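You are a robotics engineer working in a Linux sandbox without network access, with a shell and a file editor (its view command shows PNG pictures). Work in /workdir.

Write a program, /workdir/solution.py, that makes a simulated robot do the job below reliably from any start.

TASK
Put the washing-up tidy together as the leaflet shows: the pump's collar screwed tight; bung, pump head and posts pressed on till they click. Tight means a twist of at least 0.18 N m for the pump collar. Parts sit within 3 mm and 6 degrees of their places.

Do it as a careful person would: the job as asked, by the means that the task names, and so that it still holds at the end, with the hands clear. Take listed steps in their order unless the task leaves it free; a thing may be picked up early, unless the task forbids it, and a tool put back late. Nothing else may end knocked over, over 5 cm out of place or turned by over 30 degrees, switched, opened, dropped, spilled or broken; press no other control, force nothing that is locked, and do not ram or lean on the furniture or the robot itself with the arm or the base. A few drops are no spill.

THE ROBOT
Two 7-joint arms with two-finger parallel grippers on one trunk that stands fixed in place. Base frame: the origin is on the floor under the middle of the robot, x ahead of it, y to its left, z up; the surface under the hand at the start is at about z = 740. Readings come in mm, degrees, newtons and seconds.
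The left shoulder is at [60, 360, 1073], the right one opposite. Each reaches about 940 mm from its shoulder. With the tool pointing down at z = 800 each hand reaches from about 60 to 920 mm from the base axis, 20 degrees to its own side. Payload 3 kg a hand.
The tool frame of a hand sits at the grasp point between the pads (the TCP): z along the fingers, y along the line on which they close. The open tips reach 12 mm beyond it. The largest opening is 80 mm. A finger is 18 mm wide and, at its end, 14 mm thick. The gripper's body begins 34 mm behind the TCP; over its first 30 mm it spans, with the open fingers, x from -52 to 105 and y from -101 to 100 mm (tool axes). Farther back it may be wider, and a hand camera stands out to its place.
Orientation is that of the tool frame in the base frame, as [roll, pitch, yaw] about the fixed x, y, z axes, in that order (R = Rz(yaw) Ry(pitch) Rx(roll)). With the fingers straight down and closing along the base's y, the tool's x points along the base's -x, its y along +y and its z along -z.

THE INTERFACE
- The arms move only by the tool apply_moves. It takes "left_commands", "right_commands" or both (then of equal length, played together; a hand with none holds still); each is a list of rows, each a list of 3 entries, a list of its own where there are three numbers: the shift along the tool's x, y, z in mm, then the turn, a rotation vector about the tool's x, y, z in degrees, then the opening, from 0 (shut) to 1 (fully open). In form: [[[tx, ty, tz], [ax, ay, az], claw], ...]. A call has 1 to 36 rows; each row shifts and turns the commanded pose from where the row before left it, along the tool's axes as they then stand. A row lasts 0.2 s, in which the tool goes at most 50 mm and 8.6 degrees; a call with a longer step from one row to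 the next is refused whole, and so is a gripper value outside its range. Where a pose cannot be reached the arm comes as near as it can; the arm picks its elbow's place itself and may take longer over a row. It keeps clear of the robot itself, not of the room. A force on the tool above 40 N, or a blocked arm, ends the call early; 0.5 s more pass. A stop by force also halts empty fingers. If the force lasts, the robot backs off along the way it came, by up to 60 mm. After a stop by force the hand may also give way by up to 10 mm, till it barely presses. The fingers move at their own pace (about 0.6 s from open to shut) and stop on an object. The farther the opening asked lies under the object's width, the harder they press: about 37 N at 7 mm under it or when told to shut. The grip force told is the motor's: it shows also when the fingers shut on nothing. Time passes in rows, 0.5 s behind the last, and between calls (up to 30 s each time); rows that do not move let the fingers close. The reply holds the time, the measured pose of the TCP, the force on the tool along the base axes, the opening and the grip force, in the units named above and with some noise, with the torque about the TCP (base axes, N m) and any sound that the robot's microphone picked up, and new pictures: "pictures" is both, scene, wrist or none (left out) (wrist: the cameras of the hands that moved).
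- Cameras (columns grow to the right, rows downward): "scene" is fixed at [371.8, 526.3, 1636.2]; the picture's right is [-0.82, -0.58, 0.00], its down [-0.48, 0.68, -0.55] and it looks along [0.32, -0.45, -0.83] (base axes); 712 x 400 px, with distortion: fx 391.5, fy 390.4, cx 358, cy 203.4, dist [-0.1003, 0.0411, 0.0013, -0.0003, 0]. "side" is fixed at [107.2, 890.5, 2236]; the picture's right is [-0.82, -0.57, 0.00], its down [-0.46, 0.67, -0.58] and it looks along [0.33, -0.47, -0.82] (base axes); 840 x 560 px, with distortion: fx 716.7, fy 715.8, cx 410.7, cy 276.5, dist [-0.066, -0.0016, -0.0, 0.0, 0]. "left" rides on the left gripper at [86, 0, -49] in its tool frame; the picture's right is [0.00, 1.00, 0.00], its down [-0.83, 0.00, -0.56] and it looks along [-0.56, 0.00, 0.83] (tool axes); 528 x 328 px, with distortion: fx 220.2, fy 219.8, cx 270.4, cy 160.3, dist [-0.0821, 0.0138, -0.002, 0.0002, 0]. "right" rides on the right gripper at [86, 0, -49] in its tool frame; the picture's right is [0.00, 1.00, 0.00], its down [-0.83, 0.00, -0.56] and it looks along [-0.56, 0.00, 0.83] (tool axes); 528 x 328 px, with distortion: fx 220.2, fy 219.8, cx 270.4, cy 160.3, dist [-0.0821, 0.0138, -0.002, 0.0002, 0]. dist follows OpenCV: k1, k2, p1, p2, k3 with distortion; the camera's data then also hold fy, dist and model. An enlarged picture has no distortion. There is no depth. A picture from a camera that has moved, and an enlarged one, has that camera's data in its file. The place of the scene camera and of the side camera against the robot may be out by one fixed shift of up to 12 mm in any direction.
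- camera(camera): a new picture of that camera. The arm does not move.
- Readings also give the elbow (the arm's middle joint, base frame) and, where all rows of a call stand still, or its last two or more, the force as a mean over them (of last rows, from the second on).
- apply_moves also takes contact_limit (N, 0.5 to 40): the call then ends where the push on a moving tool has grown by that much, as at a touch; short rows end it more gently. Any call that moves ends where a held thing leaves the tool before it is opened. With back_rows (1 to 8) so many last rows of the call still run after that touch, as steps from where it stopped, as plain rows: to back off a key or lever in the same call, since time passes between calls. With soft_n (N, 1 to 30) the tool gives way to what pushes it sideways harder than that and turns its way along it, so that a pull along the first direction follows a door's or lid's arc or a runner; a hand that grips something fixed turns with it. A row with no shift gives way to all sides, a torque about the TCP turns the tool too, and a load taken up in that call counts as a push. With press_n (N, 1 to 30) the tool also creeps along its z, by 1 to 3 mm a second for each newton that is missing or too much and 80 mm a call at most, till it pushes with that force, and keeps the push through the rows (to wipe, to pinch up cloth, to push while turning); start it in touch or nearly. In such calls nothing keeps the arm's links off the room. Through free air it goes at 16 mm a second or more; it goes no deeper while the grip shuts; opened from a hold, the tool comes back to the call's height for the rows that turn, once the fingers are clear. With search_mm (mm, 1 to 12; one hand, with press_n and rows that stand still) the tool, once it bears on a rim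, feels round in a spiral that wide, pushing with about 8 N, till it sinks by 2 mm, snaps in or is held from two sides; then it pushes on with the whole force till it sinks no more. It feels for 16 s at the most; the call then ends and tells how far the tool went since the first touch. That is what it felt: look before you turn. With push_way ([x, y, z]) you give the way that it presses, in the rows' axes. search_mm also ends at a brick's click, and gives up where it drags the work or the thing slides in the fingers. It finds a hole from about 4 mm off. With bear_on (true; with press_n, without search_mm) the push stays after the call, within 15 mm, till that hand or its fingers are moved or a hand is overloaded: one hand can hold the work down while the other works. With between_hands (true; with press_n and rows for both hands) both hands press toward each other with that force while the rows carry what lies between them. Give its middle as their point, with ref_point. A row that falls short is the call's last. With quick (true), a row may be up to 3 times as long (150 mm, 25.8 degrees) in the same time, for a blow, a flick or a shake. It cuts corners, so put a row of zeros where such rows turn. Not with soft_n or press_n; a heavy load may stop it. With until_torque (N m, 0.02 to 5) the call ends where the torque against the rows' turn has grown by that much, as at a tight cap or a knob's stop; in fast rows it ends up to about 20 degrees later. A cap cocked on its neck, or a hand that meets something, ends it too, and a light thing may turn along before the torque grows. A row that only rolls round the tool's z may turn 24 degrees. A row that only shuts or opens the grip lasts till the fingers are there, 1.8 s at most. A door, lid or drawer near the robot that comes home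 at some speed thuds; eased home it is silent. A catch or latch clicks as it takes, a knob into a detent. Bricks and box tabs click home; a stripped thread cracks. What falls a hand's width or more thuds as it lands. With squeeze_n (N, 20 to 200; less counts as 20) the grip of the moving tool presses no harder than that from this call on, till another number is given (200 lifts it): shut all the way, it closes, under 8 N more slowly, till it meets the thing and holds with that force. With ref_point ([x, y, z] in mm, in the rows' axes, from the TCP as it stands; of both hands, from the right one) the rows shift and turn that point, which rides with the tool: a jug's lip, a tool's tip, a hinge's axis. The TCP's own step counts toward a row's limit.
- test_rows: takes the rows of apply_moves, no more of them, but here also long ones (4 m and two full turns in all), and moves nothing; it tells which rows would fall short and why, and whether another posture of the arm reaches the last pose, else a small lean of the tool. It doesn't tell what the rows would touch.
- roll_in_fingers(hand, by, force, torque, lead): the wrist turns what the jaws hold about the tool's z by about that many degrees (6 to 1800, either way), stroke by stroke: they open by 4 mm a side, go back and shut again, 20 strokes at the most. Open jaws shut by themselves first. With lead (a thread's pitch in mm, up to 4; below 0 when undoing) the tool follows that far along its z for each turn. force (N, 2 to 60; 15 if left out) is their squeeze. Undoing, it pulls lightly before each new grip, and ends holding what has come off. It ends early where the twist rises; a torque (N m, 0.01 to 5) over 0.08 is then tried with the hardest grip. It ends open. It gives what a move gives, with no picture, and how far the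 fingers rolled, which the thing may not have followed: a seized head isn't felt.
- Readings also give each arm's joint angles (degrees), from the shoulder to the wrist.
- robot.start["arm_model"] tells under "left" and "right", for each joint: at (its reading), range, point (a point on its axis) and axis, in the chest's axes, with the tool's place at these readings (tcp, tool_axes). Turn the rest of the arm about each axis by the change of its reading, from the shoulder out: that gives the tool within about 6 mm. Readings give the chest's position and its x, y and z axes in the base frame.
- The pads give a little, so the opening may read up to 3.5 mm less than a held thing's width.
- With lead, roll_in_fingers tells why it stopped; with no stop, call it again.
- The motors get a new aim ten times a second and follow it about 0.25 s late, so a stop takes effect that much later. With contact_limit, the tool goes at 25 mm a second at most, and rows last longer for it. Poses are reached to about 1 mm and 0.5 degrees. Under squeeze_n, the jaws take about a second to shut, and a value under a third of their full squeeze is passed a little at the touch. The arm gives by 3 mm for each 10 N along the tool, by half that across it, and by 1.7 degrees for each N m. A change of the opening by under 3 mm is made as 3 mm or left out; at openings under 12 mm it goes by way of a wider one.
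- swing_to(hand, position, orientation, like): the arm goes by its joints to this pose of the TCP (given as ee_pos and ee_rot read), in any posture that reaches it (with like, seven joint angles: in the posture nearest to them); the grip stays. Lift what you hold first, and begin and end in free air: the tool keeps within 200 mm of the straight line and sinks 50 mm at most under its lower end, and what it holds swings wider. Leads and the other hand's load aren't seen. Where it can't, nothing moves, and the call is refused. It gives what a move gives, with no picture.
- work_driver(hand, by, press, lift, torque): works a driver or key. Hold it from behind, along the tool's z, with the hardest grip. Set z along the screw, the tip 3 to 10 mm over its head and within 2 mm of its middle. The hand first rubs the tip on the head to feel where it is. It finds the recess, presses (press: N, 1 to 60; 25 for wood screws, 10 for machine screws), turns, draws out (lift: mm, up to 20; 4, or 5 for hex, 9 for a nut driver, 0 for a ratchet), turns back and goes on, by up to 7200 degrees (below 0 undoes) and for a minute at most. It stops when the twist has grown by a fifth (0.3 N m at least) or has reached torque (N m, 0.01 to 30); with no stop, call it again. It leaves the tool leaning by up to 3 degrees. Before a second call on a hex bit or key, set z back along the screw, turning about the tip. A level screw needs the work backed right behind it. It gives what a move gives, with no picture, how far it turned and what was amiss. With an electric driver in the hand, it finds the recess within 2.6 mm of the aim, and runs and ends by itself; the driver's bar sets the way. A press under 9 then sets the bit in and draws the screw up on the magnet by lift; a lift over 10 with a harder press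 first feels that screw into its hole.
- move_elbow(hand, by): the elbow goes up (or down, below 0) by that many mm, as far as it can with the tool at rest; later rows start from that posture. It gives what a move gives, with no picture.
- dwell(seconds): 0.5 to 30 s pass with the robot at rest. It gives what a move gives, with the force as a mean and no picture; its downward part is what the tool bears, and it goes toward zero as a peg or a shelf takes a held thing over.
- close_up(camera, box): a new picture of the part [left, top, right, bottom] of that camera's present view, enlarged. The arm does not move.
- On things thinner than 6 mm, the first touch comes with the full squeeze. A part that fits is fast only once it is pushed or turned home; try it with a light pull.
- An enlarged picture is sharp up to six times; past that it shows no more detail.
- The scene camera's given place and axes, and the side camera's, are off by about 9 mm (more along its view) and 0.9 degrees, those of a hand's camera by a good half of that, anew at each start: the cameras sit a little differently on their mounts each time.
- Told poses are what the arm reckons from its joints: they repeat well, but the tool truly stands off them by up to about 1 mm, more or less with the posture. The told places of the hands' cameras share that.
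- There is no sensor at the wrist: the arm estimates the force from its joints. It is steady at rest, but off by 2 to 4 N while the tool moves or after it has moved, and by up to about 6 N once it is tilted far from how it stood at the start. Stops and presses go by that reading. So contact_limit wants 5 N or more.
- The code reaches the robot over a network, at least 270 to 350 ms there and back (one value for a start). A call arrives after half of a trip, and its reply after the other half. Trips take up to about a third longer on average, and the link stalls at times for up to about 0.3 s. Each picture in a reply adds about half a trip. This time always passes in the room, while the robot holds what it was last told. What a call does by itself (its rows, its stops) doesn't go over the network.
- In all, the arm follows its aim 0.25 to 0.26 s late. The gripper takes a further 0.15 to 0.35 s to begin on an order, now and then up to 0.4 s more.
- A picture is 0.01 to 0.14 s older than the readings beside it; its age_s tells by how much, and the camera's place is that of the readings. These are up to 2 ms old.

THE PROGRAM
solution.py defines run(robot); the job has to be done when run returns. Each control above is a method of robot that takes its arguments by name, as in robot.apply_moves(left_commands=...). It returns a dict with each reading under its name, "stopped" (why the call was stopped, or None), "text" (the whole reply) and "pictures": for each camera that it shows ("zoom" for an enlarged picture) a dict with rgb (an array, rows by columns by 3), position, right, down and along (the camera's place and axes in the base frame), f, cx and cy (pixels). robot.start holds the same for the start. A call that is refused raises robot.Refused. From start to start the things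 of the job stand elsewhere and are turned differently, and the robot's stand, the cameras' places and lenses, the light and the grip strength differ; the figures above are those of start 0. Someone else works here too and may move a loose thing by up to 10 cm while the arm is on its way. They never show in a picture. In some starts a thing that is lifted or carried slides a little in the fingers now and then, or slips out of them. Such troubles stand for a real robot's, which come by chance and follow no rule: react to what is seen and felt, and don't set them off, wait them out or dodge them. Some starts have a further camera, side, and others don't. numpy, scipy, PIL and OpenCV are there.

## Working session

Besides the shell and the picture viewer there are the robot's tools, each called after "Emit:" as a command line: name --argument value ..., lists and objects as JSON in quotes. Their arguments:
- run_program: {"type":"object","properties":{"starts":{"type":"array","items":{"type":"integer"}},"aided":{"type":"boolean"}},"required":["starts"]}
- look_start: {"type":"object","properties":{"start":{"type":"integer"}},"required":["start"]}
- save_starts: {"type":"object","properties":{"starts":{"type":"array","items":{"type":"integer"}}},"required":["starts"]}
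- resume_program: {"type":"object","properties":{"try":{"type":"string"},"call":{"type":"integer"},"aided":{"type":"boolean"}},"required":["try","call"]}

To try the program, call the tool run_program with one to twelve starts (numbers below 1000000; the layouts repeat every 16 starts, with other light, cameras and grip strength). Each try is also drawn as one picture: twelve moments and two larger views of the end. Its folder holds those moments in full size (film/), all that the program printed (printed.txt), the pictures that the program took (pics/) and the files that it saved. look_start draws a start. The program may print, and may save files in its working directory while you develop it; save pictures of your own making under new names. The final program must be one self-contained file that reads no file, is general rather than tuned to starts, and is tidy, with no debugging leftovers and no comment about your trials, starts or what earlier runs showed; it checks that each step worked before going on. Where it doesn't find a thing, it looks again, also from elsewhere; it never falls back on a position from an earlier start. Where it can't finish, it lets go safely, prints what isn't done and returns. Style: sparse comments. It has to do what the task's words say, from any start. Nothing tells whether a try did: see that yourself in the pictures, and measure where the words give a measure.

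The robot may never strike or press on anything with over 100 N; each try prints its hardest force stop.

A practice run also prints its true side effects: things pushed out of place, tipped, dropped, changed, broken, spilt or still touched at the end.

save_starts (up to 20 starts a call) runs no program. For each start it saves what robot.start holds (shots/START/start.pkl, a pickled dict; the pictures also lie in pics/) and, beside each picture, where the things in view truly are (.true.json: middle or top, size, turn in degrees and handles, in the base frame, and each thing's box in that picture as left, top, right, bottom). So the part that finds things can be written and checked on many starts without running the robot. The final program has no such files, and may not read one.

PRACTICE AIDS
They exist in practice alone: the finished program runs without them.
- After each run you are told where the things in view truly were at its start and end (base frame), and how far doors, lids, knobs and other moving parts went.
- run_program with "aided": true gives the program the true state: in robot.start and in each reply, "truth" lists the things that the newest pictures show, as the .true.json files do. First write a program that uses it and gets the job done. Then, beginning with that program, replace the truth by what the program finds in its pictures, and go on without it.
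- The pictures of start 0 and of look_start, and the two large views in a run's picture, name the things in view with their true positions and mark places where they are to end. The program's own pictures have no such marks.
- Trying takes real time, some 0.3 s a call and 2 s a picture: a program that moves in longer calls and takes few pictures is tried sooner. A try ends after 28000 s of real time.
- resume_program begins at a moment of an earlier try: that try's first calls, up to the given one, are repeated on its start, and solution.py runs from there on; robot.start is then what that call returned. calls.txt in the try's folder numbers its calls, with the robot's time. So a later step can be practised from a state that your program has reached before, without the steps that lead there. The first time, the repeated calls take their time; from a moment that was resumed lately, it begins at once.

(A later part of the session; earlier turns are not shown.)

```bash
cd /workdir && wc -l src/*.py && cat src/g_job.py
```

```text
   282 src/a_geom.py
   184 src/b_models.py
   271 src/c_vision.py
   262 src/d_find.py
   196 src/e_arm.py
   227 src/f_plan.py
   629 src/g_job.py
  2051 total


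# ---------------------------------------------------------------- the job

# A part's pose on the base, how far above it the part meets a rim, and whether it clicks.
Seat = collections.namedtuple("Seat", "name place entry clicks")
LEAFLET_STEPS = (
    Seat("bung", shift(0, ROW, 13.5), 7.2, True),
    Seat("flask", shift(WELL, ROW, FLOOR), 22, False),
    Seat("tube", shift(WELL, ROW, FLOOR + 14), 82, False),
    Seat("collar", shift(WELL, ROW, FLOOR + 94), 40, False),
    Seat("head", shift(WELL, ROW, FLOOR + 120), 13, True),
    Seat("divider", shift(-SLOT, ROW, FLOOR), 24, False),
    Seat("divider", shift(SLOT, ROW, FLOOR), 24, False),
    Seat("cup", shift(RING, ROW, FLOOR), 11, False),
    Seat("post", shift(-BOSS[0], BOSS[1], 14.5), 12, True),
    Seat("post", shift(*BOSS, 14.5), 12, True),
    Seat("bar", shift(0, BOSS[1], 163), 14.5, False))
HOSTS = {"tube": ("flask", 96), "collar": ("flask", 96), "head": ("tube", 120)}
THREAD, TWIST, LEAN = 9.0, 0.3, 10.0
TABLE_AREA = (250, -640), (1080, 740)
POKES = [(0, 0)] + [(r * np.cos(a), r * np.sin(a)) for r, n in ((1.1, 4), (2.2, 8)) for a in np.arange(n) * 2 * np.pi / n]


def widened(points, margin):
    return np.vstack([points + margin * np.array(d) for d in itertools.product((-1, 1), (-1, 1), (0,))])


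def around(shape, T, margin):
    return widened(apply(T, shape.corners), margin)


class Job:
    def __init__(self, robot):
        self.robot, self.bench = robot, Bench()
        self.arms = [Arm(robot, "left"), Arm(robot, "right")]
        self.planner = Planner(self.bench, self.arms)
        self.base, self.fitted, self.done = None, {}, set()
        self.lost, self.sweeps, self.stalls = [], 0, 0

    # ------------------------------------------------------------ getting about

    def travel(self, arm, T, *beyond):
        if not self.go(arm, T, *beyond):
            raise Trouble(f"the {arm.name} arm cannot get to {np.round(T[:3, 3])}")

    def go(self, arm, T, *beyond):
        """Takes the tool to a pose, if it can get there and on to some others; returns whether it could."""
        for other in self.arms:
            if other is not arm or (arm.wound and not arm.load):
                self.park(other)
        for afresh in (False, True):
            if afresh:
                self.park(arm, afresh)
            route = self.planner.route(arm, T)
            if arm.able(route + [arm.coordinates(P) for P in beyond]):
                arm.follow(route)
                return True
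        self.planner.banned += [(arm, P) for P in (T, *beyond)]
        return False

    def park(self, arm, afresh=False):
        """Takes an arm up to its own side, and if need be brings its joints back to their middles."""
        T = shift(470, 480 * arm.side, 1100) @ DOWN
        if afresh or arm.wound or arm.side * arm.aim[1, 3] < 380 or arm.aim[2, 3] < 1060 or arm.aim[0, 3] > 560:
            route = self.planner.route(arm, T)
            if arm.able(route):
                arm.follow(route)
            else:
                arm.line(shift(z=1080 - arm.aim[2, 3]) @ arm.aim)
            if afresh or arm.wound or gap(arm.at, T)[0] > 10:
                with contextlib.suppress(self.robot.Refused):
                    arm.unwind(T)

    def watch(self, target, distance, slant, yaws=range(0, 360, 20), arms=None):
        """Brings a free hand's camera to look at a point; returns that arm."""
        cloud, found = self.bench.cloud(), []
        for arm, extra in itertools.product(arms or [arm for arm in self.arms if not arm.load], (0, 15)):
            tools = self.planner.viewpoints(arm, target, distance + 4 * extra, slant + extra, yaws)
            cost, T = self.planner.best(arm, tools, 80, cloud)
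            found += [(cost + extra / 3, arm, T)] if T is not None else []
        if not found:
            raise Trouble(f"no camera can look at {np.round(target)}")
        _, arm, T = min(found, key=lambda one: one[0])
        arm.opening = 80
        self.travel(arm, T)
        return arm

    # ------------------------------------------------------------ finding things

    def sweep(self):
        """Pictures of the whole table, from three places with each hand, and from others each time."""
        views, aside = [], (0, 45, -45)[self.sweeps % 3]
        self.sweeps += 1
        for arm in self.arms:
            arm.opening, own = 0 if arm.load else 80, []
            for x, y, pitch in ((530, 100, 19), (680, 270, 20), (530, 400, 19)):
                self.travel(arm, shift(x - abs(aside), (y + aside) * arm.side, 1105) @ turn("y", pitch) @ DOWN)
                load = [(arm.load.kind.shape, arm.at @ arm.held)] if arm.load else []
                own += [arm.close_up([u, v, u + 284, v + 176], load) for u in (0, 244) for v in (0, 152)]
            if arm.lens.wood is None:
                learn_wood(own)
            views += own
        return views

    def calibrate(self, guess, distances, doubt):
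        """Looks at the base from several sides with each hand, to learn how the cameras sit."""
        views = []
        for arm, yaw, distance in itertools.product(self.arms, (-70, 0, 70), distances):
            yaws = heading(guess[:3, 3] - arm.shoulder) + yaw + np.array([-10, 0, 10])
            with contextlib.suppress(Trouble):
                self.watch(guess[:3, 3], distance, 25, yaws, [arm])
                views.append(arm.look(around(BASE, guess, 15)))
        return calibrate(views, guess, doubt * np.array([1, 1, 0.7, 0.09, 0.09, 0.2]), 1 + len(distances))

    def recalibrate(self):
        """Near and far views at the place of work tell a camera's shift from its turn."""
        self.free_hands()
        found = self.calibrate(self.base.pose, [175, 300], 5)
        if found is None:
            self.lost.append(self.base)
            raise Trouble("the cameras do not agree on the base")
        self.base.pose = found

    def survey(self):
        """Finds everything that is neither fitted nor held."""
        views = self.sweep()
        if self.base is None:
            guess = self.bench.search(Scan(views, *TABLE_AREA), KINDS["base"], [0])[1]
            found = None if guess is None else self.calibrate(guess, [320], 14)
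            if found is None:
                raise Trouble("the base was not found")
            self.base = Thing(KINDS["base"], found)
        scan = Scan(views, *TABLE_AREA)
        self.bench.sides, self.lost = scan.table(), []
        self.bench.things = [self.base, *self.fitted.values()]
        guess = scan.leaflet()
        T, edges, _ = self.bench.refit(showing(views, LEAFLET, guess), KINDS["leaflet"], guess, 20)
        self.bench.things.append(Thing(KINDS["leaflet"], T if edges > 0.5 else guess))
        self.bench.things += [arm.load for arm in self.arms if arm.load and arm.load is not self.base]
        if self.sweeps > 1:
            self.relocate(self.base, scan)
        for kind in TRAYS:
            self.discover(scan, kind)
        scan = Scan(views, *TABLE_AREA, self.bench.clutter())
        for kind in PARTS:
            for _ in range(len(self.bench.named(kind.name)), sum(seat.name == kind.name for seat in LEAFLET_STEPS)):
                self.discover(scan, kind)

    def discover(self, scan, kind):
        """Adds a thing of this kind to the bench if it is seen; one that has fallen over has to fit clearly better."""
        usual = 2 if kind.name == "bung" else 1
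        worth, T = self.bench.search(scan, kind, range(usual))
        if worth < 0.9:
            rival, other = self.bench.search(scan, kind, range(usual, len(kind.rests)))
            T = other if rival > worth + 0.08 else T
        if T is not None:
            self.bench.things.append(Thing(kind, T))

    def relocate(self, thing, scan):
        worth, T = self.bench.search(scan, thing.kind, range(len(thing.kind.rests)), thing)
        thing.confirmed = T is not None and np.linalg.norm(apply(T, thing.kind.shape.middle) - thing.middle) < 3
        if T is not None:
            thing.pose = T
        return T is not None

    def seek(self, thing):
        """Looks for a thing near where it last was, and failing that over the whole table."""
        if thing not in self.bench.things:
            return
        centre, views = np.r_[thing.middle[:2], TABLE], []
        reach = 135 + thing.kind.shape.reach
        self.bench.things.remove(thing)
        try:
            arms = None
            for yaws in (range(-70, -10, 10), range(20, 80, 10)):
                with contextlib.suppress(Trouble):
                    arms = [self.watch(centre, 2 * reach + 50, 20, yaws, arms)]
                    views.append(arms[0].look(widened(centre, 0.8 * reach)))
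            found = views and self.relocate(thing, Scan(views, centre[:2] - reach, centre[:2] + reach,
                                                        self.bench.clutter()))
        finally:
            self.bench.things.append(thing)
        if not found:
            self.survey()

    def sight(self, view, thing, reach):
        """Corrects a thing's place from one picture; returns whether it is there, as that or the last search shows."""
        for settle in (0, 15) if abs(thing.pose[2, 2]) < 0.9 else (0,):
            T, edges, colour = self.bench.refit([view], thing.kind, thing.pose, reach, thing, settle)
            if edges + min(colour, 0.15) > 0.65:
                thing.pose, thing.confirmed = T, False
                return True
        return (thing.base or thing).confirmed

    # ------------------------------------------------------------ taking and putting

    def pick(self, thing, move):
        arm, planned = move.arm, thing.pose
        arm.opening = opening_for(move.width)
        self.travel(arm, move.take @ shift(z=-STANDOFF), move.take)
        if not self.sight(arm.look(around(thing.kind.shape, planned, 12)), thing, 7):
            self.seek(thing)
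            raise Trouble(f"the {thing.kind.name} was not where it had been seen")
        take = thing.kind.nearest(thing.pose, planned) @ inv(planned) @ move.take
        if self.planner.crowding(arm, take, arm.opening, self.bench.cloud()) == np.inf and gap(take, move.take)[0] > 2:
            raise Trouble(f"the {thing.kind.name} has to be taken another way")
        arm.line(take @ shift(z=-STANDOFF))
        if not arm.feel((STANDOFF - 28) * take[:3, 2], 9):
            arm.trim(take @ shift(z=-28))
            arm.feel(28 * take[:3, 2], 9)
        if (take - arm.at)[:3, 3] @ take[:3, 2] < 3:
            arm.grip(0)
        if not thing.kind.thinnest - 4 < arm.width < move.width + 4.5 or arm.opening:
            arm.grip(opening_for(move.width))
            arm.line(take @ shift(z=-STANDOFF))
            self.planner.banned.append((arm, move.take))
            self.seek(thing)
            raise Trouble(f"the hand missed the {thing.kind.name}")
        arm.load, arm.held = thing, shift(y=-(inv(arm.at) @ take)[1, 3]) @ inv(arm.at) @ thing.pose
        arm.offers, thing.confirmed = 0, False
        thing.fallen |= abs(thing.pose[2, 2]) < 0.7
        arm.line(shift(z=22) @ arm.aim, 7)

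    def bring(self, arm, goals, rise):
        """Carries the load over the easiest of some goals; returns that goal."""
        thing, width = arm.load, opening_for(arm.width)
        tools = (np.array(goals)[:, None] @ thing.kind.twins @ inv(arm.held)).reshape(-1, 4, 4)
        tools[:, 2, 3] += np.clip(self.bench.ground(tools[:, :3, 3]) + 1 - lowest(fingers(width), tools), 1, 9)
        for _ in range(4):
            T = self.planner.best(arm, tools, width, self.bench.cloud(thing))[1]
            if T is not None and self.go(arm, shift(z=rise - 1) @ T, T):
                return shift(z=-1) @ T @ arm.held
        raise Trouble(f"the {thing.kind.name} cannot be put down as it is held")

    def inspect(self, arm, points=np.zeros((0, 3)), trust=0.04):
        """A picture of the load and some points; corrects how the load sits, a large slide only if it fits better."""
        shape = arm.load.kind.shape
        view = arm.look(np.vstack([around(shape, arm.at @ arm.held, 10), points]))
        others, before = self.bench.solids(arm.load), arm.at @ arm.held
        best, best_share = before, 0.45
        for k, doubt in enumerate(([1.2, 0.6, 1.2, 0.5, 0.6, 1], [3, 1, 4, 1, 5, 2], [9, 2, 14, 2, 20, 3])):
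            T = fit([view], shape, before, doubt, others, arm.at)
            share = view.match(shape, T, others)[0]
            if share > best_share + k * trust:
                best, best_share = T, share
        arm.held = inv(arm.at) @ (arm.load.kind.nearest(best, before) if arm.load.kind.fold == ROUND else best)
        arm.load.pose = arm.at @ arm.held
        return view

    def release(self, arm):
        if arm.load:
            arm.load.pose, arm.load = arm.at @ arm.held, None
        arm.grip(opening_for(arm.width))
        arm.line(arm.aim @ shift(z=-STANDOFF), 20)

    def set_down(self, arm, goals):
        thing = arm.load
        goal = self.bring(arm, goals, 24)
        self.inspect(arm)
        T = shift(z=12) @ thing.kind.nearest(goal, thing.pose) @ inv(arm.held)
        if lowest(fingers(round(arm.width)), T) > TABLE + 10:
            arm.line(T)
        arm.feel([0, 0, TABLE - 6 - lowest(thing.kind.shape, arm.aim @ arm.held)], 6.5, 2)
        self.release(arm)
        thing.pose = shift(z=TABLE - lowest(thing.kind.shape, thing.pose)) @ thing.pose
        if not self.sight(arm.look(around(thing.kind.shape, thing.pose, 20)), thing, 14):
            self.seek(thing)

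    def free_hands(self):
        """Sets down what a hand still holds, as it is held if no steady pose can be had."""
        for arm in self.arms:
            try:
                if arm.load:
                    self.set_down(arm, self.planner.laid(arm.load))
            except Trouble:
                if not arm.load:
                    raise
                T = pose((arm.at @ arm.held)[:3, :3], [0, 0, 0])
                T = shift(z=TABLE - lowest(arm.load.kind.shape, T)) @ T
                self.set_down(arm, [shift(*spot) @ turn("z", yaw) @ T for spot in self.planner.spots(arm.load)
                                    for yaw in range(0, 360, 45)])

    def centre_base(self):
        """Moves the base to where both hands can work on it, unless it stands there."""
        self.free_hands()
        for _, T, stays in self.planner.base_places(self.base)[:60]:
            move = None if stays else self.planner.move(self.base, self.base.pose, [T], 25)
            if move:
                self.pick(self.base, move)
                self.set_down(move.arm, [T])
            if move or stays:
                return

    # ------------------------------------------------------------ fitting a part

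    def goal(self, seat):
        T = self.base.pose @ seat.place
        if seat.name in HOSTS:
< truncated lines 309-328 >
...al(seat) @ lean, arm.load.pose) @ inv(arm.held)
        arm.line(shift(z=max(0, arm.aim[2, 3] - T[2, 3])) @ T, 10)
        arm.feel([0, 0, T[2, 3] - arm.aim[2, 3] - 0.01], 8)
        return T

    def insert(self, arm, seat):
        """Lowers or presses the load into its seat, feeling round for the way in; returns whether it is upright."""
        def left():
            return (arm.at @ arm.held)[2, 3] - self.goal(seat)[2, 3]

        goal = self.bring(arm, self.goals(seat, arm.held[2, 2] > -0.78), seat.entry + 12)
        lean = pose((inv(self.goal(seat)) @ goal)[:3, :3], 0)
        for k, poke in enumerate([(0, 0), *POKES]):
            if k in (0, 1, 6):
                T = self.align(arm, seat, lean, 0.015 if k else 0.04)
            else:
                arm.line(shift(*poke) @ T, 10)
            arm.trim(shift(*poke) @ T)
            arm.feel([0, 0, -left() - 4], 11, 4 if seat.entry > 20 else 2)
            clicked = seat.clicks and left() < 9 and self.press(arm, left() + 3, 28)
            if clicked or left() < (4 if seat.clicks else 2.5) and (k or not seat.clicks):
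                return lean[2, 2] > 0.999
            arm.line(shift(z=seat.entry + 3 - left()) @ arm.aim, 10)
        self.lost.append(self.base)
        raise Trouble(f"the {seat.name} does not go into its place")

    def press(self, arm, travel, force):
        """Pushes straight down with a force; returns whether there was a click since the last time it was heard."""
        if not arm.feel([0, 0, -travel - 0.3 * force], force, 1.2):
            arm.line(shift(z=arm.at[2, 3] - arm.aim[2, 3]) @ arm.aim)
        return "snap" in arm.heard

    def handiest(self, tools, opening, thing):
        """The arm and the one of some tool poses with which a thing is best reached."""
        _, T, arm = self.planner.handiest(tools, opening, self.bench.cloud(thing))
        if T is None:
            raise Trouble(f"no hand can reach the {thing.kind.name}")
        return arm, T.copy()

    def poke_home(self, thing):
        """Presses a part home with the shut fingertips; returns whether it clicked."""
        top = shift(*apply(thing.pose, [0, 0, thing.kind.shape.corners[:, 2].max()]) + (12.3 + 8) * UP)
        arm, T = self.handiest(top @ np.array([turn("z", yaw) for yaw in range(0, 360, 15)]) @ DOWN, 0, thing)
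        arm.opening, arm.heard = 0, ""
        self.travel(arm, shift(z=12) @ T, T)
        arm.feel([0, 0, -24], 7)
        clicked = self.press(arm, 8, 33)
        arm.line(shift(z=STANDOFF) @ T)
        arm.grip(60)
        return clicked

    def height(self, index):
        """How far above its final place a picture shows a part, or None where it is not seen on its seat."""
        seat, thing = LEAFLET_STEPS[index], self.fitted[index]
        shape, others = thing.kind.shape, self.bench.solids(thing)
        goal = shift(z=-THREAD * (seat.name == "collar")) @ thing.kind.nearest(self.goal(seat), thing.pose)
        start = shift(z=np.clip(thing.pose[2, 3] - goal[2, 3], 0, 12)) @ goal
        top = apply(start, [0, 0, shape.corners[:, 2].max()])
        arm = min(self.arms, key=lambda arm: np.linalg.norm(arm.at[:3, 3] - top))
        for yaws in (None, range(0, 180, 20), range(180, 360, 20)):
            if yaws:
                arm = self.watch(top, 170, 35, yaws)
            elif np.linalg.norm(arm.at[:3, 3] - top) > 130:
                continue
            view = arm.look(around(shape, start, 15))
            lean = 3 if seat.name == "divider" else 0.5
            T = hunt([view], shape, start, start, [1.2, 1.2, 9, lean, lean, 3], others)
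            T = polish([view], shape, T, start, start, np.array([0.4, 0.4, 3, lean / 2, lean / 2, 2]), others)
            if view.match(shape, T, others)[0] > 0.45:
                thing.pose = T
                return T[2, 3] - goal[2, 3]
        return None

    def screw(self, index):
        """Turns the collar down its thread; returns whether it is tight."""
        collar, T = self.fitted[index], shift(z=19) @ self.goal(LEAFLET_STEPS[index])
        seated = T[2, 3] - THREAD
        arm, T = self.handiest(T @ collar.kind.twins @ DOWN, 56, collar)
        arm.opening = 56
        self.travel(arm, shift(z=40) @ T, T)
        if not self.sight(arm.look(around(COLLAR, collar.pose, 15)), collar, 5):
            self.lost.append(self.base)
            raise Trouble("the collar is not where it was")
        T[:3, 3] = collar.pose[:3, 3] + 19 * UP
        for _ in range(6):
            level = shift(*T[:3, 3]) @ turn("z", arm.coordinates()[5]) @ DOWN
            arm.line(level)
            arm.trim(level)
            arm.read(self.robot.roll_in_fingers(hand=arm.name, by=360, force=15, torque=TWIST, lead=3))
            arm.aim, T[2, 3] = arm.at, max(arm.at[2, 3], seated)
            if "twist" in arm.stopped:
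                self.stalls += 1
                break
        T[2, 3], collar.pose = seated, shift(z=seated - 19 - collar.pose[2, 3]) @ collar.pose
        arm.follow([arm.coordinates(), arm.coordinates(T @ turn("z", -6))])
        arm.line(T)
        arm.trim(pose(arm.at[:3, :3], T[:3, 3]))
        try:
            return arm.wrench(TWIST) > 0.75 * TWIST or self.stalls > 2
        finally:
            self.release(arm)

    def clear_round(self, thing):
        """Sets aside the nearest part that stands in the hand's way; returns whether there was one."""
        others = [other for other in self.bench.named("flask", "cup", "collar", "head", "bung", "bar")
                  if other is not thing and other.base is None]
        skin = apply(thing.pose, thing.kind.shape.skin(4))
        gaps = [clearance(other.kind.shape, other.pose, skin, 110) for other in others]
        for k in np.argsort(gaps)[:np.count_nonzero(np.array(gaps) < 110)]:
            poses = [T for T in self.planner.laid(others[k]) if abs(T[2, 2] - others[k].pose[2, 2]) < 0.2]
            move = poses and self.planner.move(others[k], others[k].pose, poses)
            if move:
                self.pick(others[k], move)
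                self.set_down(move.arm, [move.put])
                return True
        return False

    def hover(self, arm, T, thing):
        """Brings the shut fingertips over a pose beside a thing, as a new picture shows the thing to lie."""
        arm.opening, planned = 0, thing.middle
        self.travel(arm, shift(z=30) @ T, T)
        self.lost.append(thing)
        self.sight(arm.look(around(thing.kind.shape, thing.pose, 12)), thing, 7)
        T = shift(*(thing.middle - planned)[:2], 30) @ T
        arm.line(T)
        arm.trim(T)

    def shove(self, thing):
        """Pushes a thing out into more room; returns whether there was a way to."""
        arm, T, way = self.planner.shove(thing)
        if arm:
            self.hover(arm, T, thing)
            if not arm.feel([0, 0, -30], 8):
                arm.feel(way, 9)
            arm.line(shift(*STANDOFF * UP - 8 * unit(way)) @ arm.aim, 15)
        return bool(arm)

    def topple(self, thing):
        """Rolls a bar that lies on its side onto its face by dragging its upper edge; returns whether it tried."""
        if thing.kind.name != "bar" or abs(thing.pose[2, 2]) > 0.5:
            return False
        top = shift(*thing.middle + (9 + 12.3) * UP) @ turn("z", heading(thing.pose[:, 2]))
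        tools = np.array([top @ shift(x) @ turn("z", yaw) @ DOWN for x in (10, -10) for yaw in (0, 180)])
        _, T, arm = self.planner.handiest(tools, 0, self.bench.cloud(thing))
        if T is not None:
            way = unit(T[:3, 3] - top[:3, 3])
            self.hover(arm, T, thing)
            arm.feel([0, 0, -34], 6, 2)
            for vector in (-2.5 * UP, 7 * way, 10 * way - 2 * UP):
                arm.feel(vector, 25, 2)
            arm.line(shift(z=STANDOFF) @ arm.aim, 15)
        return T is not None

    def fetch(self, seat):
        """Takes up a part; returns the arm, or None where a thing was only set down elsewhere."""
        self.free_hands()
        loose = [thing for thing in self.bench.named(seat.name) if thing.base is None]
        if not loose:
            self.survey()
            raise Trouble(f"the {seat.name} was not found")
        plans = [(thing, *self.planner.fitting(thing, self.goals(seat, thing.pose[2, 2] < 0.7))) for thing in loose]
        plans = [plan for plan in plans if plan[1]]
        if not plans:
            if any(remedy(thing) for remedy in (self.topple, self.clear_round, self.shove) for thing in loose):
                return None
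            self.lost += loose
            raise Trouble(f"the {seat.name} lies where neither hand can take it")
        thing, move, direct = min(plans, key=lambda plan: plan[1].cost + 20 * (not plan[2]))
        self.pick(thing, move)
        if direct:
            return move.arm
        self.set_down(move.arm, [move.put])
        return None

    def standing_in(self, seat):
        """The part, not yet counted as fitted, that stands in a seat, or None."""
        for thing in self.bench.named(seat.name):
            x, y, z = apply(inv(self.goal(seat)), thing.pose[:3, 3])
            if (thing.base is None and all(arm.load is not thing for arm in self.arms) and thing.pose[2, 2] > 0.98
                    and np.hypot(x, y) < 4 and abs(z) < (seat.entry if seat.clicks else 4)):
                return thing
        return None

    def put(self, index):
        """Takes a part to its seat and lets go of it; returns False where a thing was only set down elsewhere."""
        seat = LEAFLET_STEPS[index]
        holding = [arm for arm in self.arms if arm.load and arm.load.kind.name == seat.name and arm.offers < 3]
        arm = holding[0] if holding else self.fetch(seat)
        if not arm:
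            return False
        thing, arm.heard = arm.load, ""
        arm.offers += 1
        upright = self.insert(arm, seat)
        if seat.clicks and "snap" in arm.heard:
            self.done.add(index)
        arm.held = arm.held if upright else inv(arm.at) @ self.goal(seat)
        self.fasten(index, thing)
        self.release(arm)
        if index in self.done and not upright:
            self.poke_home(thing)
        return True

    def fasten(self, index, thing):
        thing.attach(self.base)
        self.fitted[index] = thing

    def loosen(self, index):
        self.fitted.pop(index).attach(None)
        self.done.discard(index)

    def secure(self, index):
        """Presses or screws home a part that still needs it, and checks that it is in its place."""
        seat, thing = LEAFLET_STEPS[index], self.fitted[index]
        if seat.clicks and index not in self.done and self.poke_home(thing):
            self.done.add(index)
        height, fast = self.height(index), seat.clicks or seat.name == "collar"
        if height is None:
            self.seek(self.base)
            height = self.height(index)
        if height is None and index in self.done:
            return
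        if height is None or (height >= 4 and not fast):
            self.loosen(index)
            self.lost += [thing] * (height is None)
            raise Trouble(f"the {seat.name} is not seen in its place")
        if seat.name == "collar" and index not in self.done:
            if not self.screw(index):
                raise Trouble("the collar is not tight")
            height = self.height(index) or 0
        if seat.name == "post" and thing.fallen and index not in self.done and height < 2.2:
            self.loosen(index)
            thing.pose = thing.pose @ shift(z=POST.corners[:, 2].max()) @ OVER
            raise Trouble("the post does not click, so it has to be turned end for end")
        if height >= (2.2 if seat.clicks and index not in self.done else 4):
            self.done.discard(index)
            raise Trouble(f"the {seat.name} is not home")
        self.done.add(index)
        thing.pose = shift(z=-height) @ thing.pose

    def review(self):
        """Looks the tidy over from both sides; a part that merely stands in it and is gone counts as loose again."""
        views, centre = [], apply(self.base.pose, [0, 0, 80])
        whole = BASE.carrying(self.bench.riders(self.base))
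        for side in (90, 270):
            arm = self.watch(centre, 300, 35, heading(self.base.pose[:, 0]) + side + np.arange(-40, 41, 20))
            views.append(arm.look(around(whole, self.base.pose, 10)))
            if not self.sight(views[-1], self.base, 7):
                self.lost.append(self.base)
                raise Trouble("the base is not where it was")
        for index, thing in list(self.fitted.items()):
            matches = [view.match(thing.kind.shape, thing.pose, self.bench.solids(thing)) for view in views]
            seen = [share for share, count in matches if count > 25]
            if thing.kind.name in ("divider", "cup", "bar") and seen and max(seen) < 0.3:
                self.done.discard(index)

    def fit_part(self, index):
        if index not in self.fitted:
            thing = self.standing_in(LEAFLET_STEPS[index])
            if thing:
                self.fasten(index, thing)
            elif not self.put(index):
                return False
        self.secure(index)
        return True

    def attempt(self, action, tries):
        """Tries an action until it works, each time after looking for what went astray."""
        for _ in range(tries):
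            for arm in self.arms:
                self.lost += [arm.dropped] if arm.dropped else []
                arm.dropped = None
            try:
                while self.lost:
                    self.seek(self.lost[0])
                    self.lost = self.lost[1:]
                if action() is not False:
                    return True
            except (Trouble, self.robot.Refused, ValueError) as trouble:
                print(f"Trying again: {trouble}")
        return False

    def let_go(self):
        """Leaves both hands empty and clear of the work."""
        self.attempt(self.free_hands, 3)
        for arm in self.arms:
            with contextlib.suppress(Trouble, self.robot.Refused):
                if arm.load:
                    arm.feel([0, 0, TABLE - lowest(arm.load.kind.shape, arm.aim @ arm.held)], 7)
                    self.release(arm)
                self.park(arm)

    def assemble(self):
        for index in range(len(LEAFLET_STEPS)):
            if index not in self.done and not self.attempt(functools.partial(self.fit_part, index), 12):
                return False
        return True

    def run(self):
        if self.attempt(self.survey, 4):
            self.attempt(self.centre_base, 4)
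            self.attempt(self.recalibrate, 2)
            if self.assemble():
                self.attempt(self.review, 2)
                self.assemble()
        self.let_go()
        undone = [seat.name for index, seat in enumerate(LEAFLET_STEPS) if index not in self.done]
        print(f"Not done: {', '.join(undone)}." if undone else "The tidy is assembled.")


def run(robot):
    Job(robot).run()
```

```bash
cd /workdir && sed -n 303,332p src/g_job.py && cat src/f_plan.py
```

```text
    def goals(self, seat, slanted):
        """The hand's camera keeps a slanted hold from standing the bung quite upright, so it goes in leaning."""
        goal = self.goal(seat)
        if seat.name == "bung" and slanted:
            return [goal @ turn("z", yaw) @ turn("y", LEAN) for yaw in range(0, 360, 15)]
        return [goal]

    def align(self, arm, seat, lean, trust):
        """Looks at the load and its seat, and brings the one right over the other."""
        mouth = shift(z=seat.entry) @ self.goal(seat)
        view = self.inspect(arm, apply(mouth, list(itertools.product((-45, 45), (-45, 45), (-20, 0)))), trust)
        host = self.bench.named(HOSTS[seat.name][0])[0] if seat.name in HOSTS else self.base
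        if not self.sight(view, host, 7 if host is self.base else 5):
            self.lost.append(self.base)
            raise Trouble(f"the {host.kind.name} is not where it was")
        T = shift(z=seat.entry + 3) @ arm.load.kind.nearest(self.goal(seat) @ lean, arm.load.pose) @ inv(arm.held)
        arm.line(shift(z=max(0, arm.aim[2, 3] - T[2, 3])) @ T, 10)
        arm.feel([0, 0, T[2, 3] - arm.aim[2, 3] - 0.01], 8)
        return T

    def insert(self, arm, seat):
        """Lowers or presses the load into its seat, feeling round for the way in; returns whether it is upright."""
        def left():
            return (arm.at @ arm.held)[2, 3] - self.goal(seat)[2, 3]

        goal = self.bring(arm, self.goals(seat, arm.held[2, 2] > -0.78), seat.entry + 12)
        lean = pose((inv(self.goal(seat)) @ goal)[:3, :3], 0)
        for k, poke in enumerate([(0, 0), *POKES]):
            if k in (0, 1, 6):


# ---------------------------------------------------------------- planning

STANDOFF = 70
Move = collections.namedtuple("Move", "cost arm width take put")


def clearance(shape, T, cloud, far=30.0):
    near = cloud[((cloud - apply(T, shape.middle)) ** 2).sum(1) < (shape.reach + far) ** 2]
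    near = apply(inv(T), near)
    near = near[((near > shape.corners.min(0) - far) & (near < shape.corners.max(0) + far)).all(1)]
    return min(far, shape.distance(near).min()) if len(near) else far


def lowest(shape, T):
    return (T[..., 2, :3] @ shape.corners.T).min(-1) + T[..., 2, 3]


def opening_for(width):
    return min(80, round(width + 14))


class Planner:
    def __init__(self, bench, arms):
        self.bench, self.arms, self.banned, self.known = bench, arms, [], {}

    def route(self, arm, goal):
        """Coordinates that lead up, over and down, no higher than need be."""
        a, b = arm.coordinates(), arm.coordinates(goal)
        cloud = self.bench.cloud(arm.load)

        def clear(c):
            T = arm.placed(c)
            bodies = arm.bodies(T, max(arm.opening, arm.width))
            bodies += [(arm.load.kind.shape, T @ arm.held)] if arm.load else []
            return all(lowest(*body) > self.bench.ground(c[:3]) + 15 and clearance(*body, cloud) > 17 for body in bodies)

        way = np.linspace(a, b, 2 + int(np.linalg.norm((b - a) * [1, 1, 0.5, 3, 3, 2]) / 22))
        for c in way:
            while not clear(c):
                c[2] += 10
                if c[2] > 1350:
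                    raise Trouble("there is no clear way for the hand")
        # The route is a string drawn taut over these heights.
        heights = maximum_filter1d(way[:, 2] - np.linspace(a[2], b[2], len(way)), 3) + np.linspace(a[2], b[2], len(way))
        route, k = [a, np.r_[a[:2], heights[0], a[3:]]], 0
        while k < len(way) - 1:
            slopes = (heights[k + 1:] - heights[k]) / np.arange(1, len(way) - k)
            k += 1 + np.flatnonzero(slopes > slopes.max() - 0.3)[-1]
            route.append(np.r_[way[k, :2], heights[k], way[k, 3:]])
        return route + [b]

    def crowding(self, arm, T, opening, cloud):
        """A cost for how near the hand comes to things at a grip and on its ways in and out."""
        ways = [T @ shift(z=-d) for d in (0, 10, 25, 45, STANDOFF)]
        ways += [shift(z=d) @ P for P, rises in ((T, (15, 45, 90)), (ways[-1], (40, 100))) for d in rises]
        least = np.full(3, 30.0)
        for P in ways:
            least = np.minimum(least, [clearance(*body, cloud) for body in arm.bodies(P, opening)])
            if (least < [0.8, 3.5, 8]).any():
                return np.inf
        return (np.maximum(([5, 18, 28] - least) / [2.5, 6, 8], 0) ** 2).sum()

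    def strains(self, arm, tools, opening):
        strains = np.full(tools.shape[:-2], np.inf)
        above = (tools[..., 2, 2] < -0.4) & (lowest(PALM, tools) > self.bench.level + 3.5)
        if above.any():
            T = tools[above]
            clear = lowest(fingers(opening), T) > self.bench.ground(T[:, :3, 3]) + 0.9
            strains[above] = np.where(clear & (arm.posture(T)[0][:, 2] > self.bench.level + 95), arm.strain(T), np.inf)
        for banned, T in self.banned:
            if banned is arm:
                strains[np.abs(tools - T)[..., :3, :].max(-2) @ [1, 1, 1, 0.004] < 0.15] = np.inf
        return strains

    def best(self, arm, tools, opening, cloud, limit=np.inf):
        """The cheapest of some tool poses and its cost, if that is under the limit."""
        strains, found = self.strains(arm, tools, opening), None
        known = self.known.setdefault((arm, opening, cloud.sum()), {})
        for k in np.argsort(strains):
            if strains[k] >= limit:
                break
            key = tools[k].round(2).tobytes()
            if key not in known:
                known[key] = self.crowding(arm, tools[k], opening, cloud)
            cost = strains[k] + known[key]
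            if cost < limit:
                limit, found = cost, tools[k]
        return (limit, found) if found is not None else (np.inf, None)

    def handiest(self, tools, opening, cloud):
        """The cost, the pose and the arm for the cheapest of some tool poses."""
        return min(((*self.best(arm, tools, opening, cloud), arm) for arm in self.arms), key=lambda one: one[0])

    def move(self, thing, start, goals, limit=np.inf):
        """The cheapest way to take a thing at the start pose and put it at one of the goals, or None."""
        kind, options, found = thing.kind, [], None
        rest = self.bench.cloud(thing)
        cloud = np.vstack([rest, apply(start, kind.shape.skin(4))])
        for arm, (grip, width, cost) in itertools.product(self.arms, kind.grips):
            takes, opening = start @ kind.twins @ grip, opening_for(width)
            first = cost + self.strains(arm, takes, opening).min()
            if first < limit:
                puts = (np.array(goals)[:, None] @ kind.twins @ grip).reshape(-1, 4, 4)
                options.append((first, self.strains(arm, puts, opening).min(), cost, arm, width, takes, puts))
        for first, second, cost, arm, width, takes, puts in sorted(options, key=lambda option: option[0] + option[1]):
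            if first + second >= limit:
                break
            more, take = self.best(arm, takes, opening_for(width), cloud, limit - second - cost)
            if take is not None:
                most, put = self.best(arm, puts, opening_for(width), rest, limit - more - cost)
                if put is not None:
                    limit = cost + more + most
                    found = Move(limit, arm, width, take, put @ inv(take) @ start)
        return found

    def room(self, but, above=0):
        """A function for the distance from table points to the nearest thing that stands higher than above."""
        cloud = self.bench.cloud(but)
        points = np.vstack([cloud[cloud[:, 2] > TABLE + above, :2], [[0, 0]]])
        tree = cKDTree(np.unique(np.round(points / 5), axis=0) * 5)
        return lambda places: np.minimum(tree.query(places[..., :2], distance_upper_bound=200)[0], 200)

    def spots(self, thing, count=4):
        """Free places on the table, well apart, the roomiest first."""
        grid = np.mgrid[450:780:15, -330:400:15].reshape(2, -1).T.astype(float)
        room, tall = np.minimum(self.room(thing)(grid), self.bench.margin(grid)), self.room(thing, 40)(grid)
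        cost = (np.maximum([(thing.kind.shape.reach + 80 - room) / 20, (170 - tall) / 40], 0) ** 2).sum(0)
        cost += (((grid - [560, 0]) / [120, 300]) ** 2).sum(1) + 100 * (room < thing.kind.shape.reach + 10)
        found = []
        for place in grid[np.argsort(cost)[:np.count_nonzero(cost < 100)]]:
            if len(found) < count and all(np.linalg.norm(place - other) > 130 for other in found):
                found.append(place)
        return found

    def laid(self, thing, rests=None):
        """Poses in which a thing could be set down on the table."""
        return [shift(*spot, TABLE) @ turn("z", yaw) @ rest for spot in self.spots(thing)
                for rest in (thing.kind.laid if rests is None else rests)
                for yaw in range(0, 360 if abs(rest[2, 2]) < 0.99 else max(30, 360 // thing.kind.fold), 30)]

    def promise(self, thing, poses, ends, cloud):
        """For each pose, a bound on the cost of moving the thing between there and one of the ends."""
        kind, bounds = thing.kind, np.full(len(poses), np.inf)
        for arm, (grip, width, cost) in itertools.product(self.arms, kind.grips):
            tools, opening = kind.twins @ grip, opening_for(width)
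            at_ends = (np.array(ends)[:, None] @ tools).reshape(-1, 4, 4)
            if self.strains(arm, at_ends, opening).min() < np.inf:
                costs = cost + self.strains(arm, np.array(poses)[:, None] @ tools, opening).min(1)
                gain = np.subtract(bounds, costs, where=costs < np.inf, out=np.zeros(len(poses))).max()
                bounds = np.minimum(bounds, costs + self.best(arm, at_ends, opening, cloud, gain)[0])
        return bounds

    def fitting(self, thing, goals):
        """The next move toward a goal, and whether it ends there; otherwise it sets the thing down to be taken anew."""
        direct, kind, rest = self.move(thing, thing.pose, goals), thing.kind, self.bench.cloud(thing)
        poses = self.laid(thing)
        poses += [T for T in self.laid(thing, kind.tipped) if T[2, 2] > thing.pose[2, 2] + 0.3]
        if (direct and direct.cost < 16) or not poses:
            return direct, True
        limit, found = direct.cost - 4 if direct else np.inf, None
        firsts = self.promise(thing, poses, [thing.pose], np.vstack([rest, apply(thing.pose, kind.shape.skin(4))]))
        for _ in range(3):
            seconds = self.promise(thing, poses, goals, rest)
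            for tried, k in enumerate(np.argsort(firsts / 2 + seconds)[:60]):
                if firsts[k] / 2 + seconds[k] >= limit or (found and tried > 8):
                    break
                second = self.move(thing, poses[k], goals, limit)
                first = second and self.move(thing, thing.pose, [poses[k]], 2 * (limit - second.cost))
                if first:
                    limit, found = first.cost / 2 + second.cost, first
            goals = [T for T, cost in zip(poses, seconds) if cost < np.inf]
            if found or direct or not goals or firsts.min() == np.inf:
                break
        return (found, False) if found else (direct, True)

    def shove(self, thing):
        """The arm, the tool pose and the shift with which shut fingers push a thing into the most room."""
        skin, rest = apply(thing.pose, thing.kind.shape.skin(4)), self.bench.cloud(thing)
        floor, some = self.bench.ground(thing.middle), skin[::1 + len(skin) // 150]
        rest = rest[(rest[:, 2] > floor + 1.5) & (np.linalg.norm(rest - thing.middle, axis=1) < 500)]
        low, tall = self.room(thing, floor + 1.5 - TABLE), self.room(thing, 35)

        def worth(way):
            gaps = [low(some + f * way).min() for f in np.linspace(0, 1, 11)]
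            end = thing.middle + way
            if min(gaps) < min(gaps[0] - 1.5, 12) or self.bench.margin(end) < 90:
                return -np.inf
            return min(gaps[-1], 35) + min(tall(end), 170) / 3 - np.linalg.norm(end[:2] - [560, 0]) / 12

        ways = [turn("z", yaw)[:3, 0] * length for yaw in range(0, 360, 20) for length in (30, 70, 110)]
        for way in sorted((way for way in ways if worth(way) > -np.inf), key=worth, reverse=True):
            along, across = (skin - thing.middle) @ unit(way), (skin - thing.middle) @ np.cross(UP, unit(way))
            back = -along[abs(across) < 17].min() + 21
            tip = max(floor + 1.6, skin[abs(across) < 8, 2].max() - 5)
            start, way = shift(*(thing.middle - back * unit(way))[:2], tip + 12.3), way + 8 * unit(way)
            tools = start @ np.array([turn("z", heading(way) + yaw) for yaw in (0, 90, 180, 270)]) @ DOWN
            swept = np.vstack([skin] + [rest - f * way for f in np.linspace(0, 1, 9)])
            _, T, arm = self.handiest(tools, 0, swept)
            if T is not None:
                return arm, T, way
        return None, None, None

    def base_places(self, base):
        """Poses of the base from which both hands can work at ease, the best first, with their costs."""
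        poses = np.array([base.pose] + [shift(x, y, TABLE) @ turn("z", yaw) for x in range(490, 680, 20)
                                        for y in range(-120, 170, 20) for yaw in range(0, 360, 15)])

        def spots(*points):
            return (poses[:, None] @ np.array([[*p, 0, 1] for p in points])[..., None])[..., :3, 0]

        outline = spots(*itertools.product(np.linspace(-132, 132, 9), (-60, 0, 60)))
        room = np.minimum(self.room(base)(outline), self.bench.margin(outline)).min(1)
        low, tall = (self.room(base, z)(spots((WELL, ROW), (0, ROW), (RING, ROW))).min(1) for z in (10, 45))
        excess = [(75 - room) / 22, (160 - low) / 15, (190 - tall) / 35, (430 - outline[..., 0].min(1)) / 25]
        for arm, points in zip(self.arms, ([(WELL, ROW), (0, ROW)], [BOSS, (-BOSS[0], BOSS[1]), (RING, ROW)])):
            excess += list((np.linalg.norm((spots(*points) - arm.shoulder)[..., :2], axis=-1).T - 620) / 55)
        costs = (np.maximum(excess, 0) ** 2).sum(0) + 1000 * (room < 14)
        # A slanted hand cannot work from the cup's end when that end faces the robot.
        costs[1:] += 1.5 + (poses[1:, 0, 0] < -0.6)
        return [(costs[k], poses[k], k == 0) for k in np.argsort(costs)]

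    def viewpoints(self, arm, target, distance, slant, yaws=range(0, 360, 20)):
        """Tool poses from which the camera looks at a target, at a slant from straight down."""
        return np.array([shift(*target) @ turn("z", yaw) @ turn("y", -slant) @ DOWN @ shift(z=-distance) @ ACROSS
                         @ inv(MOUNT) for yaw in yaws])
```

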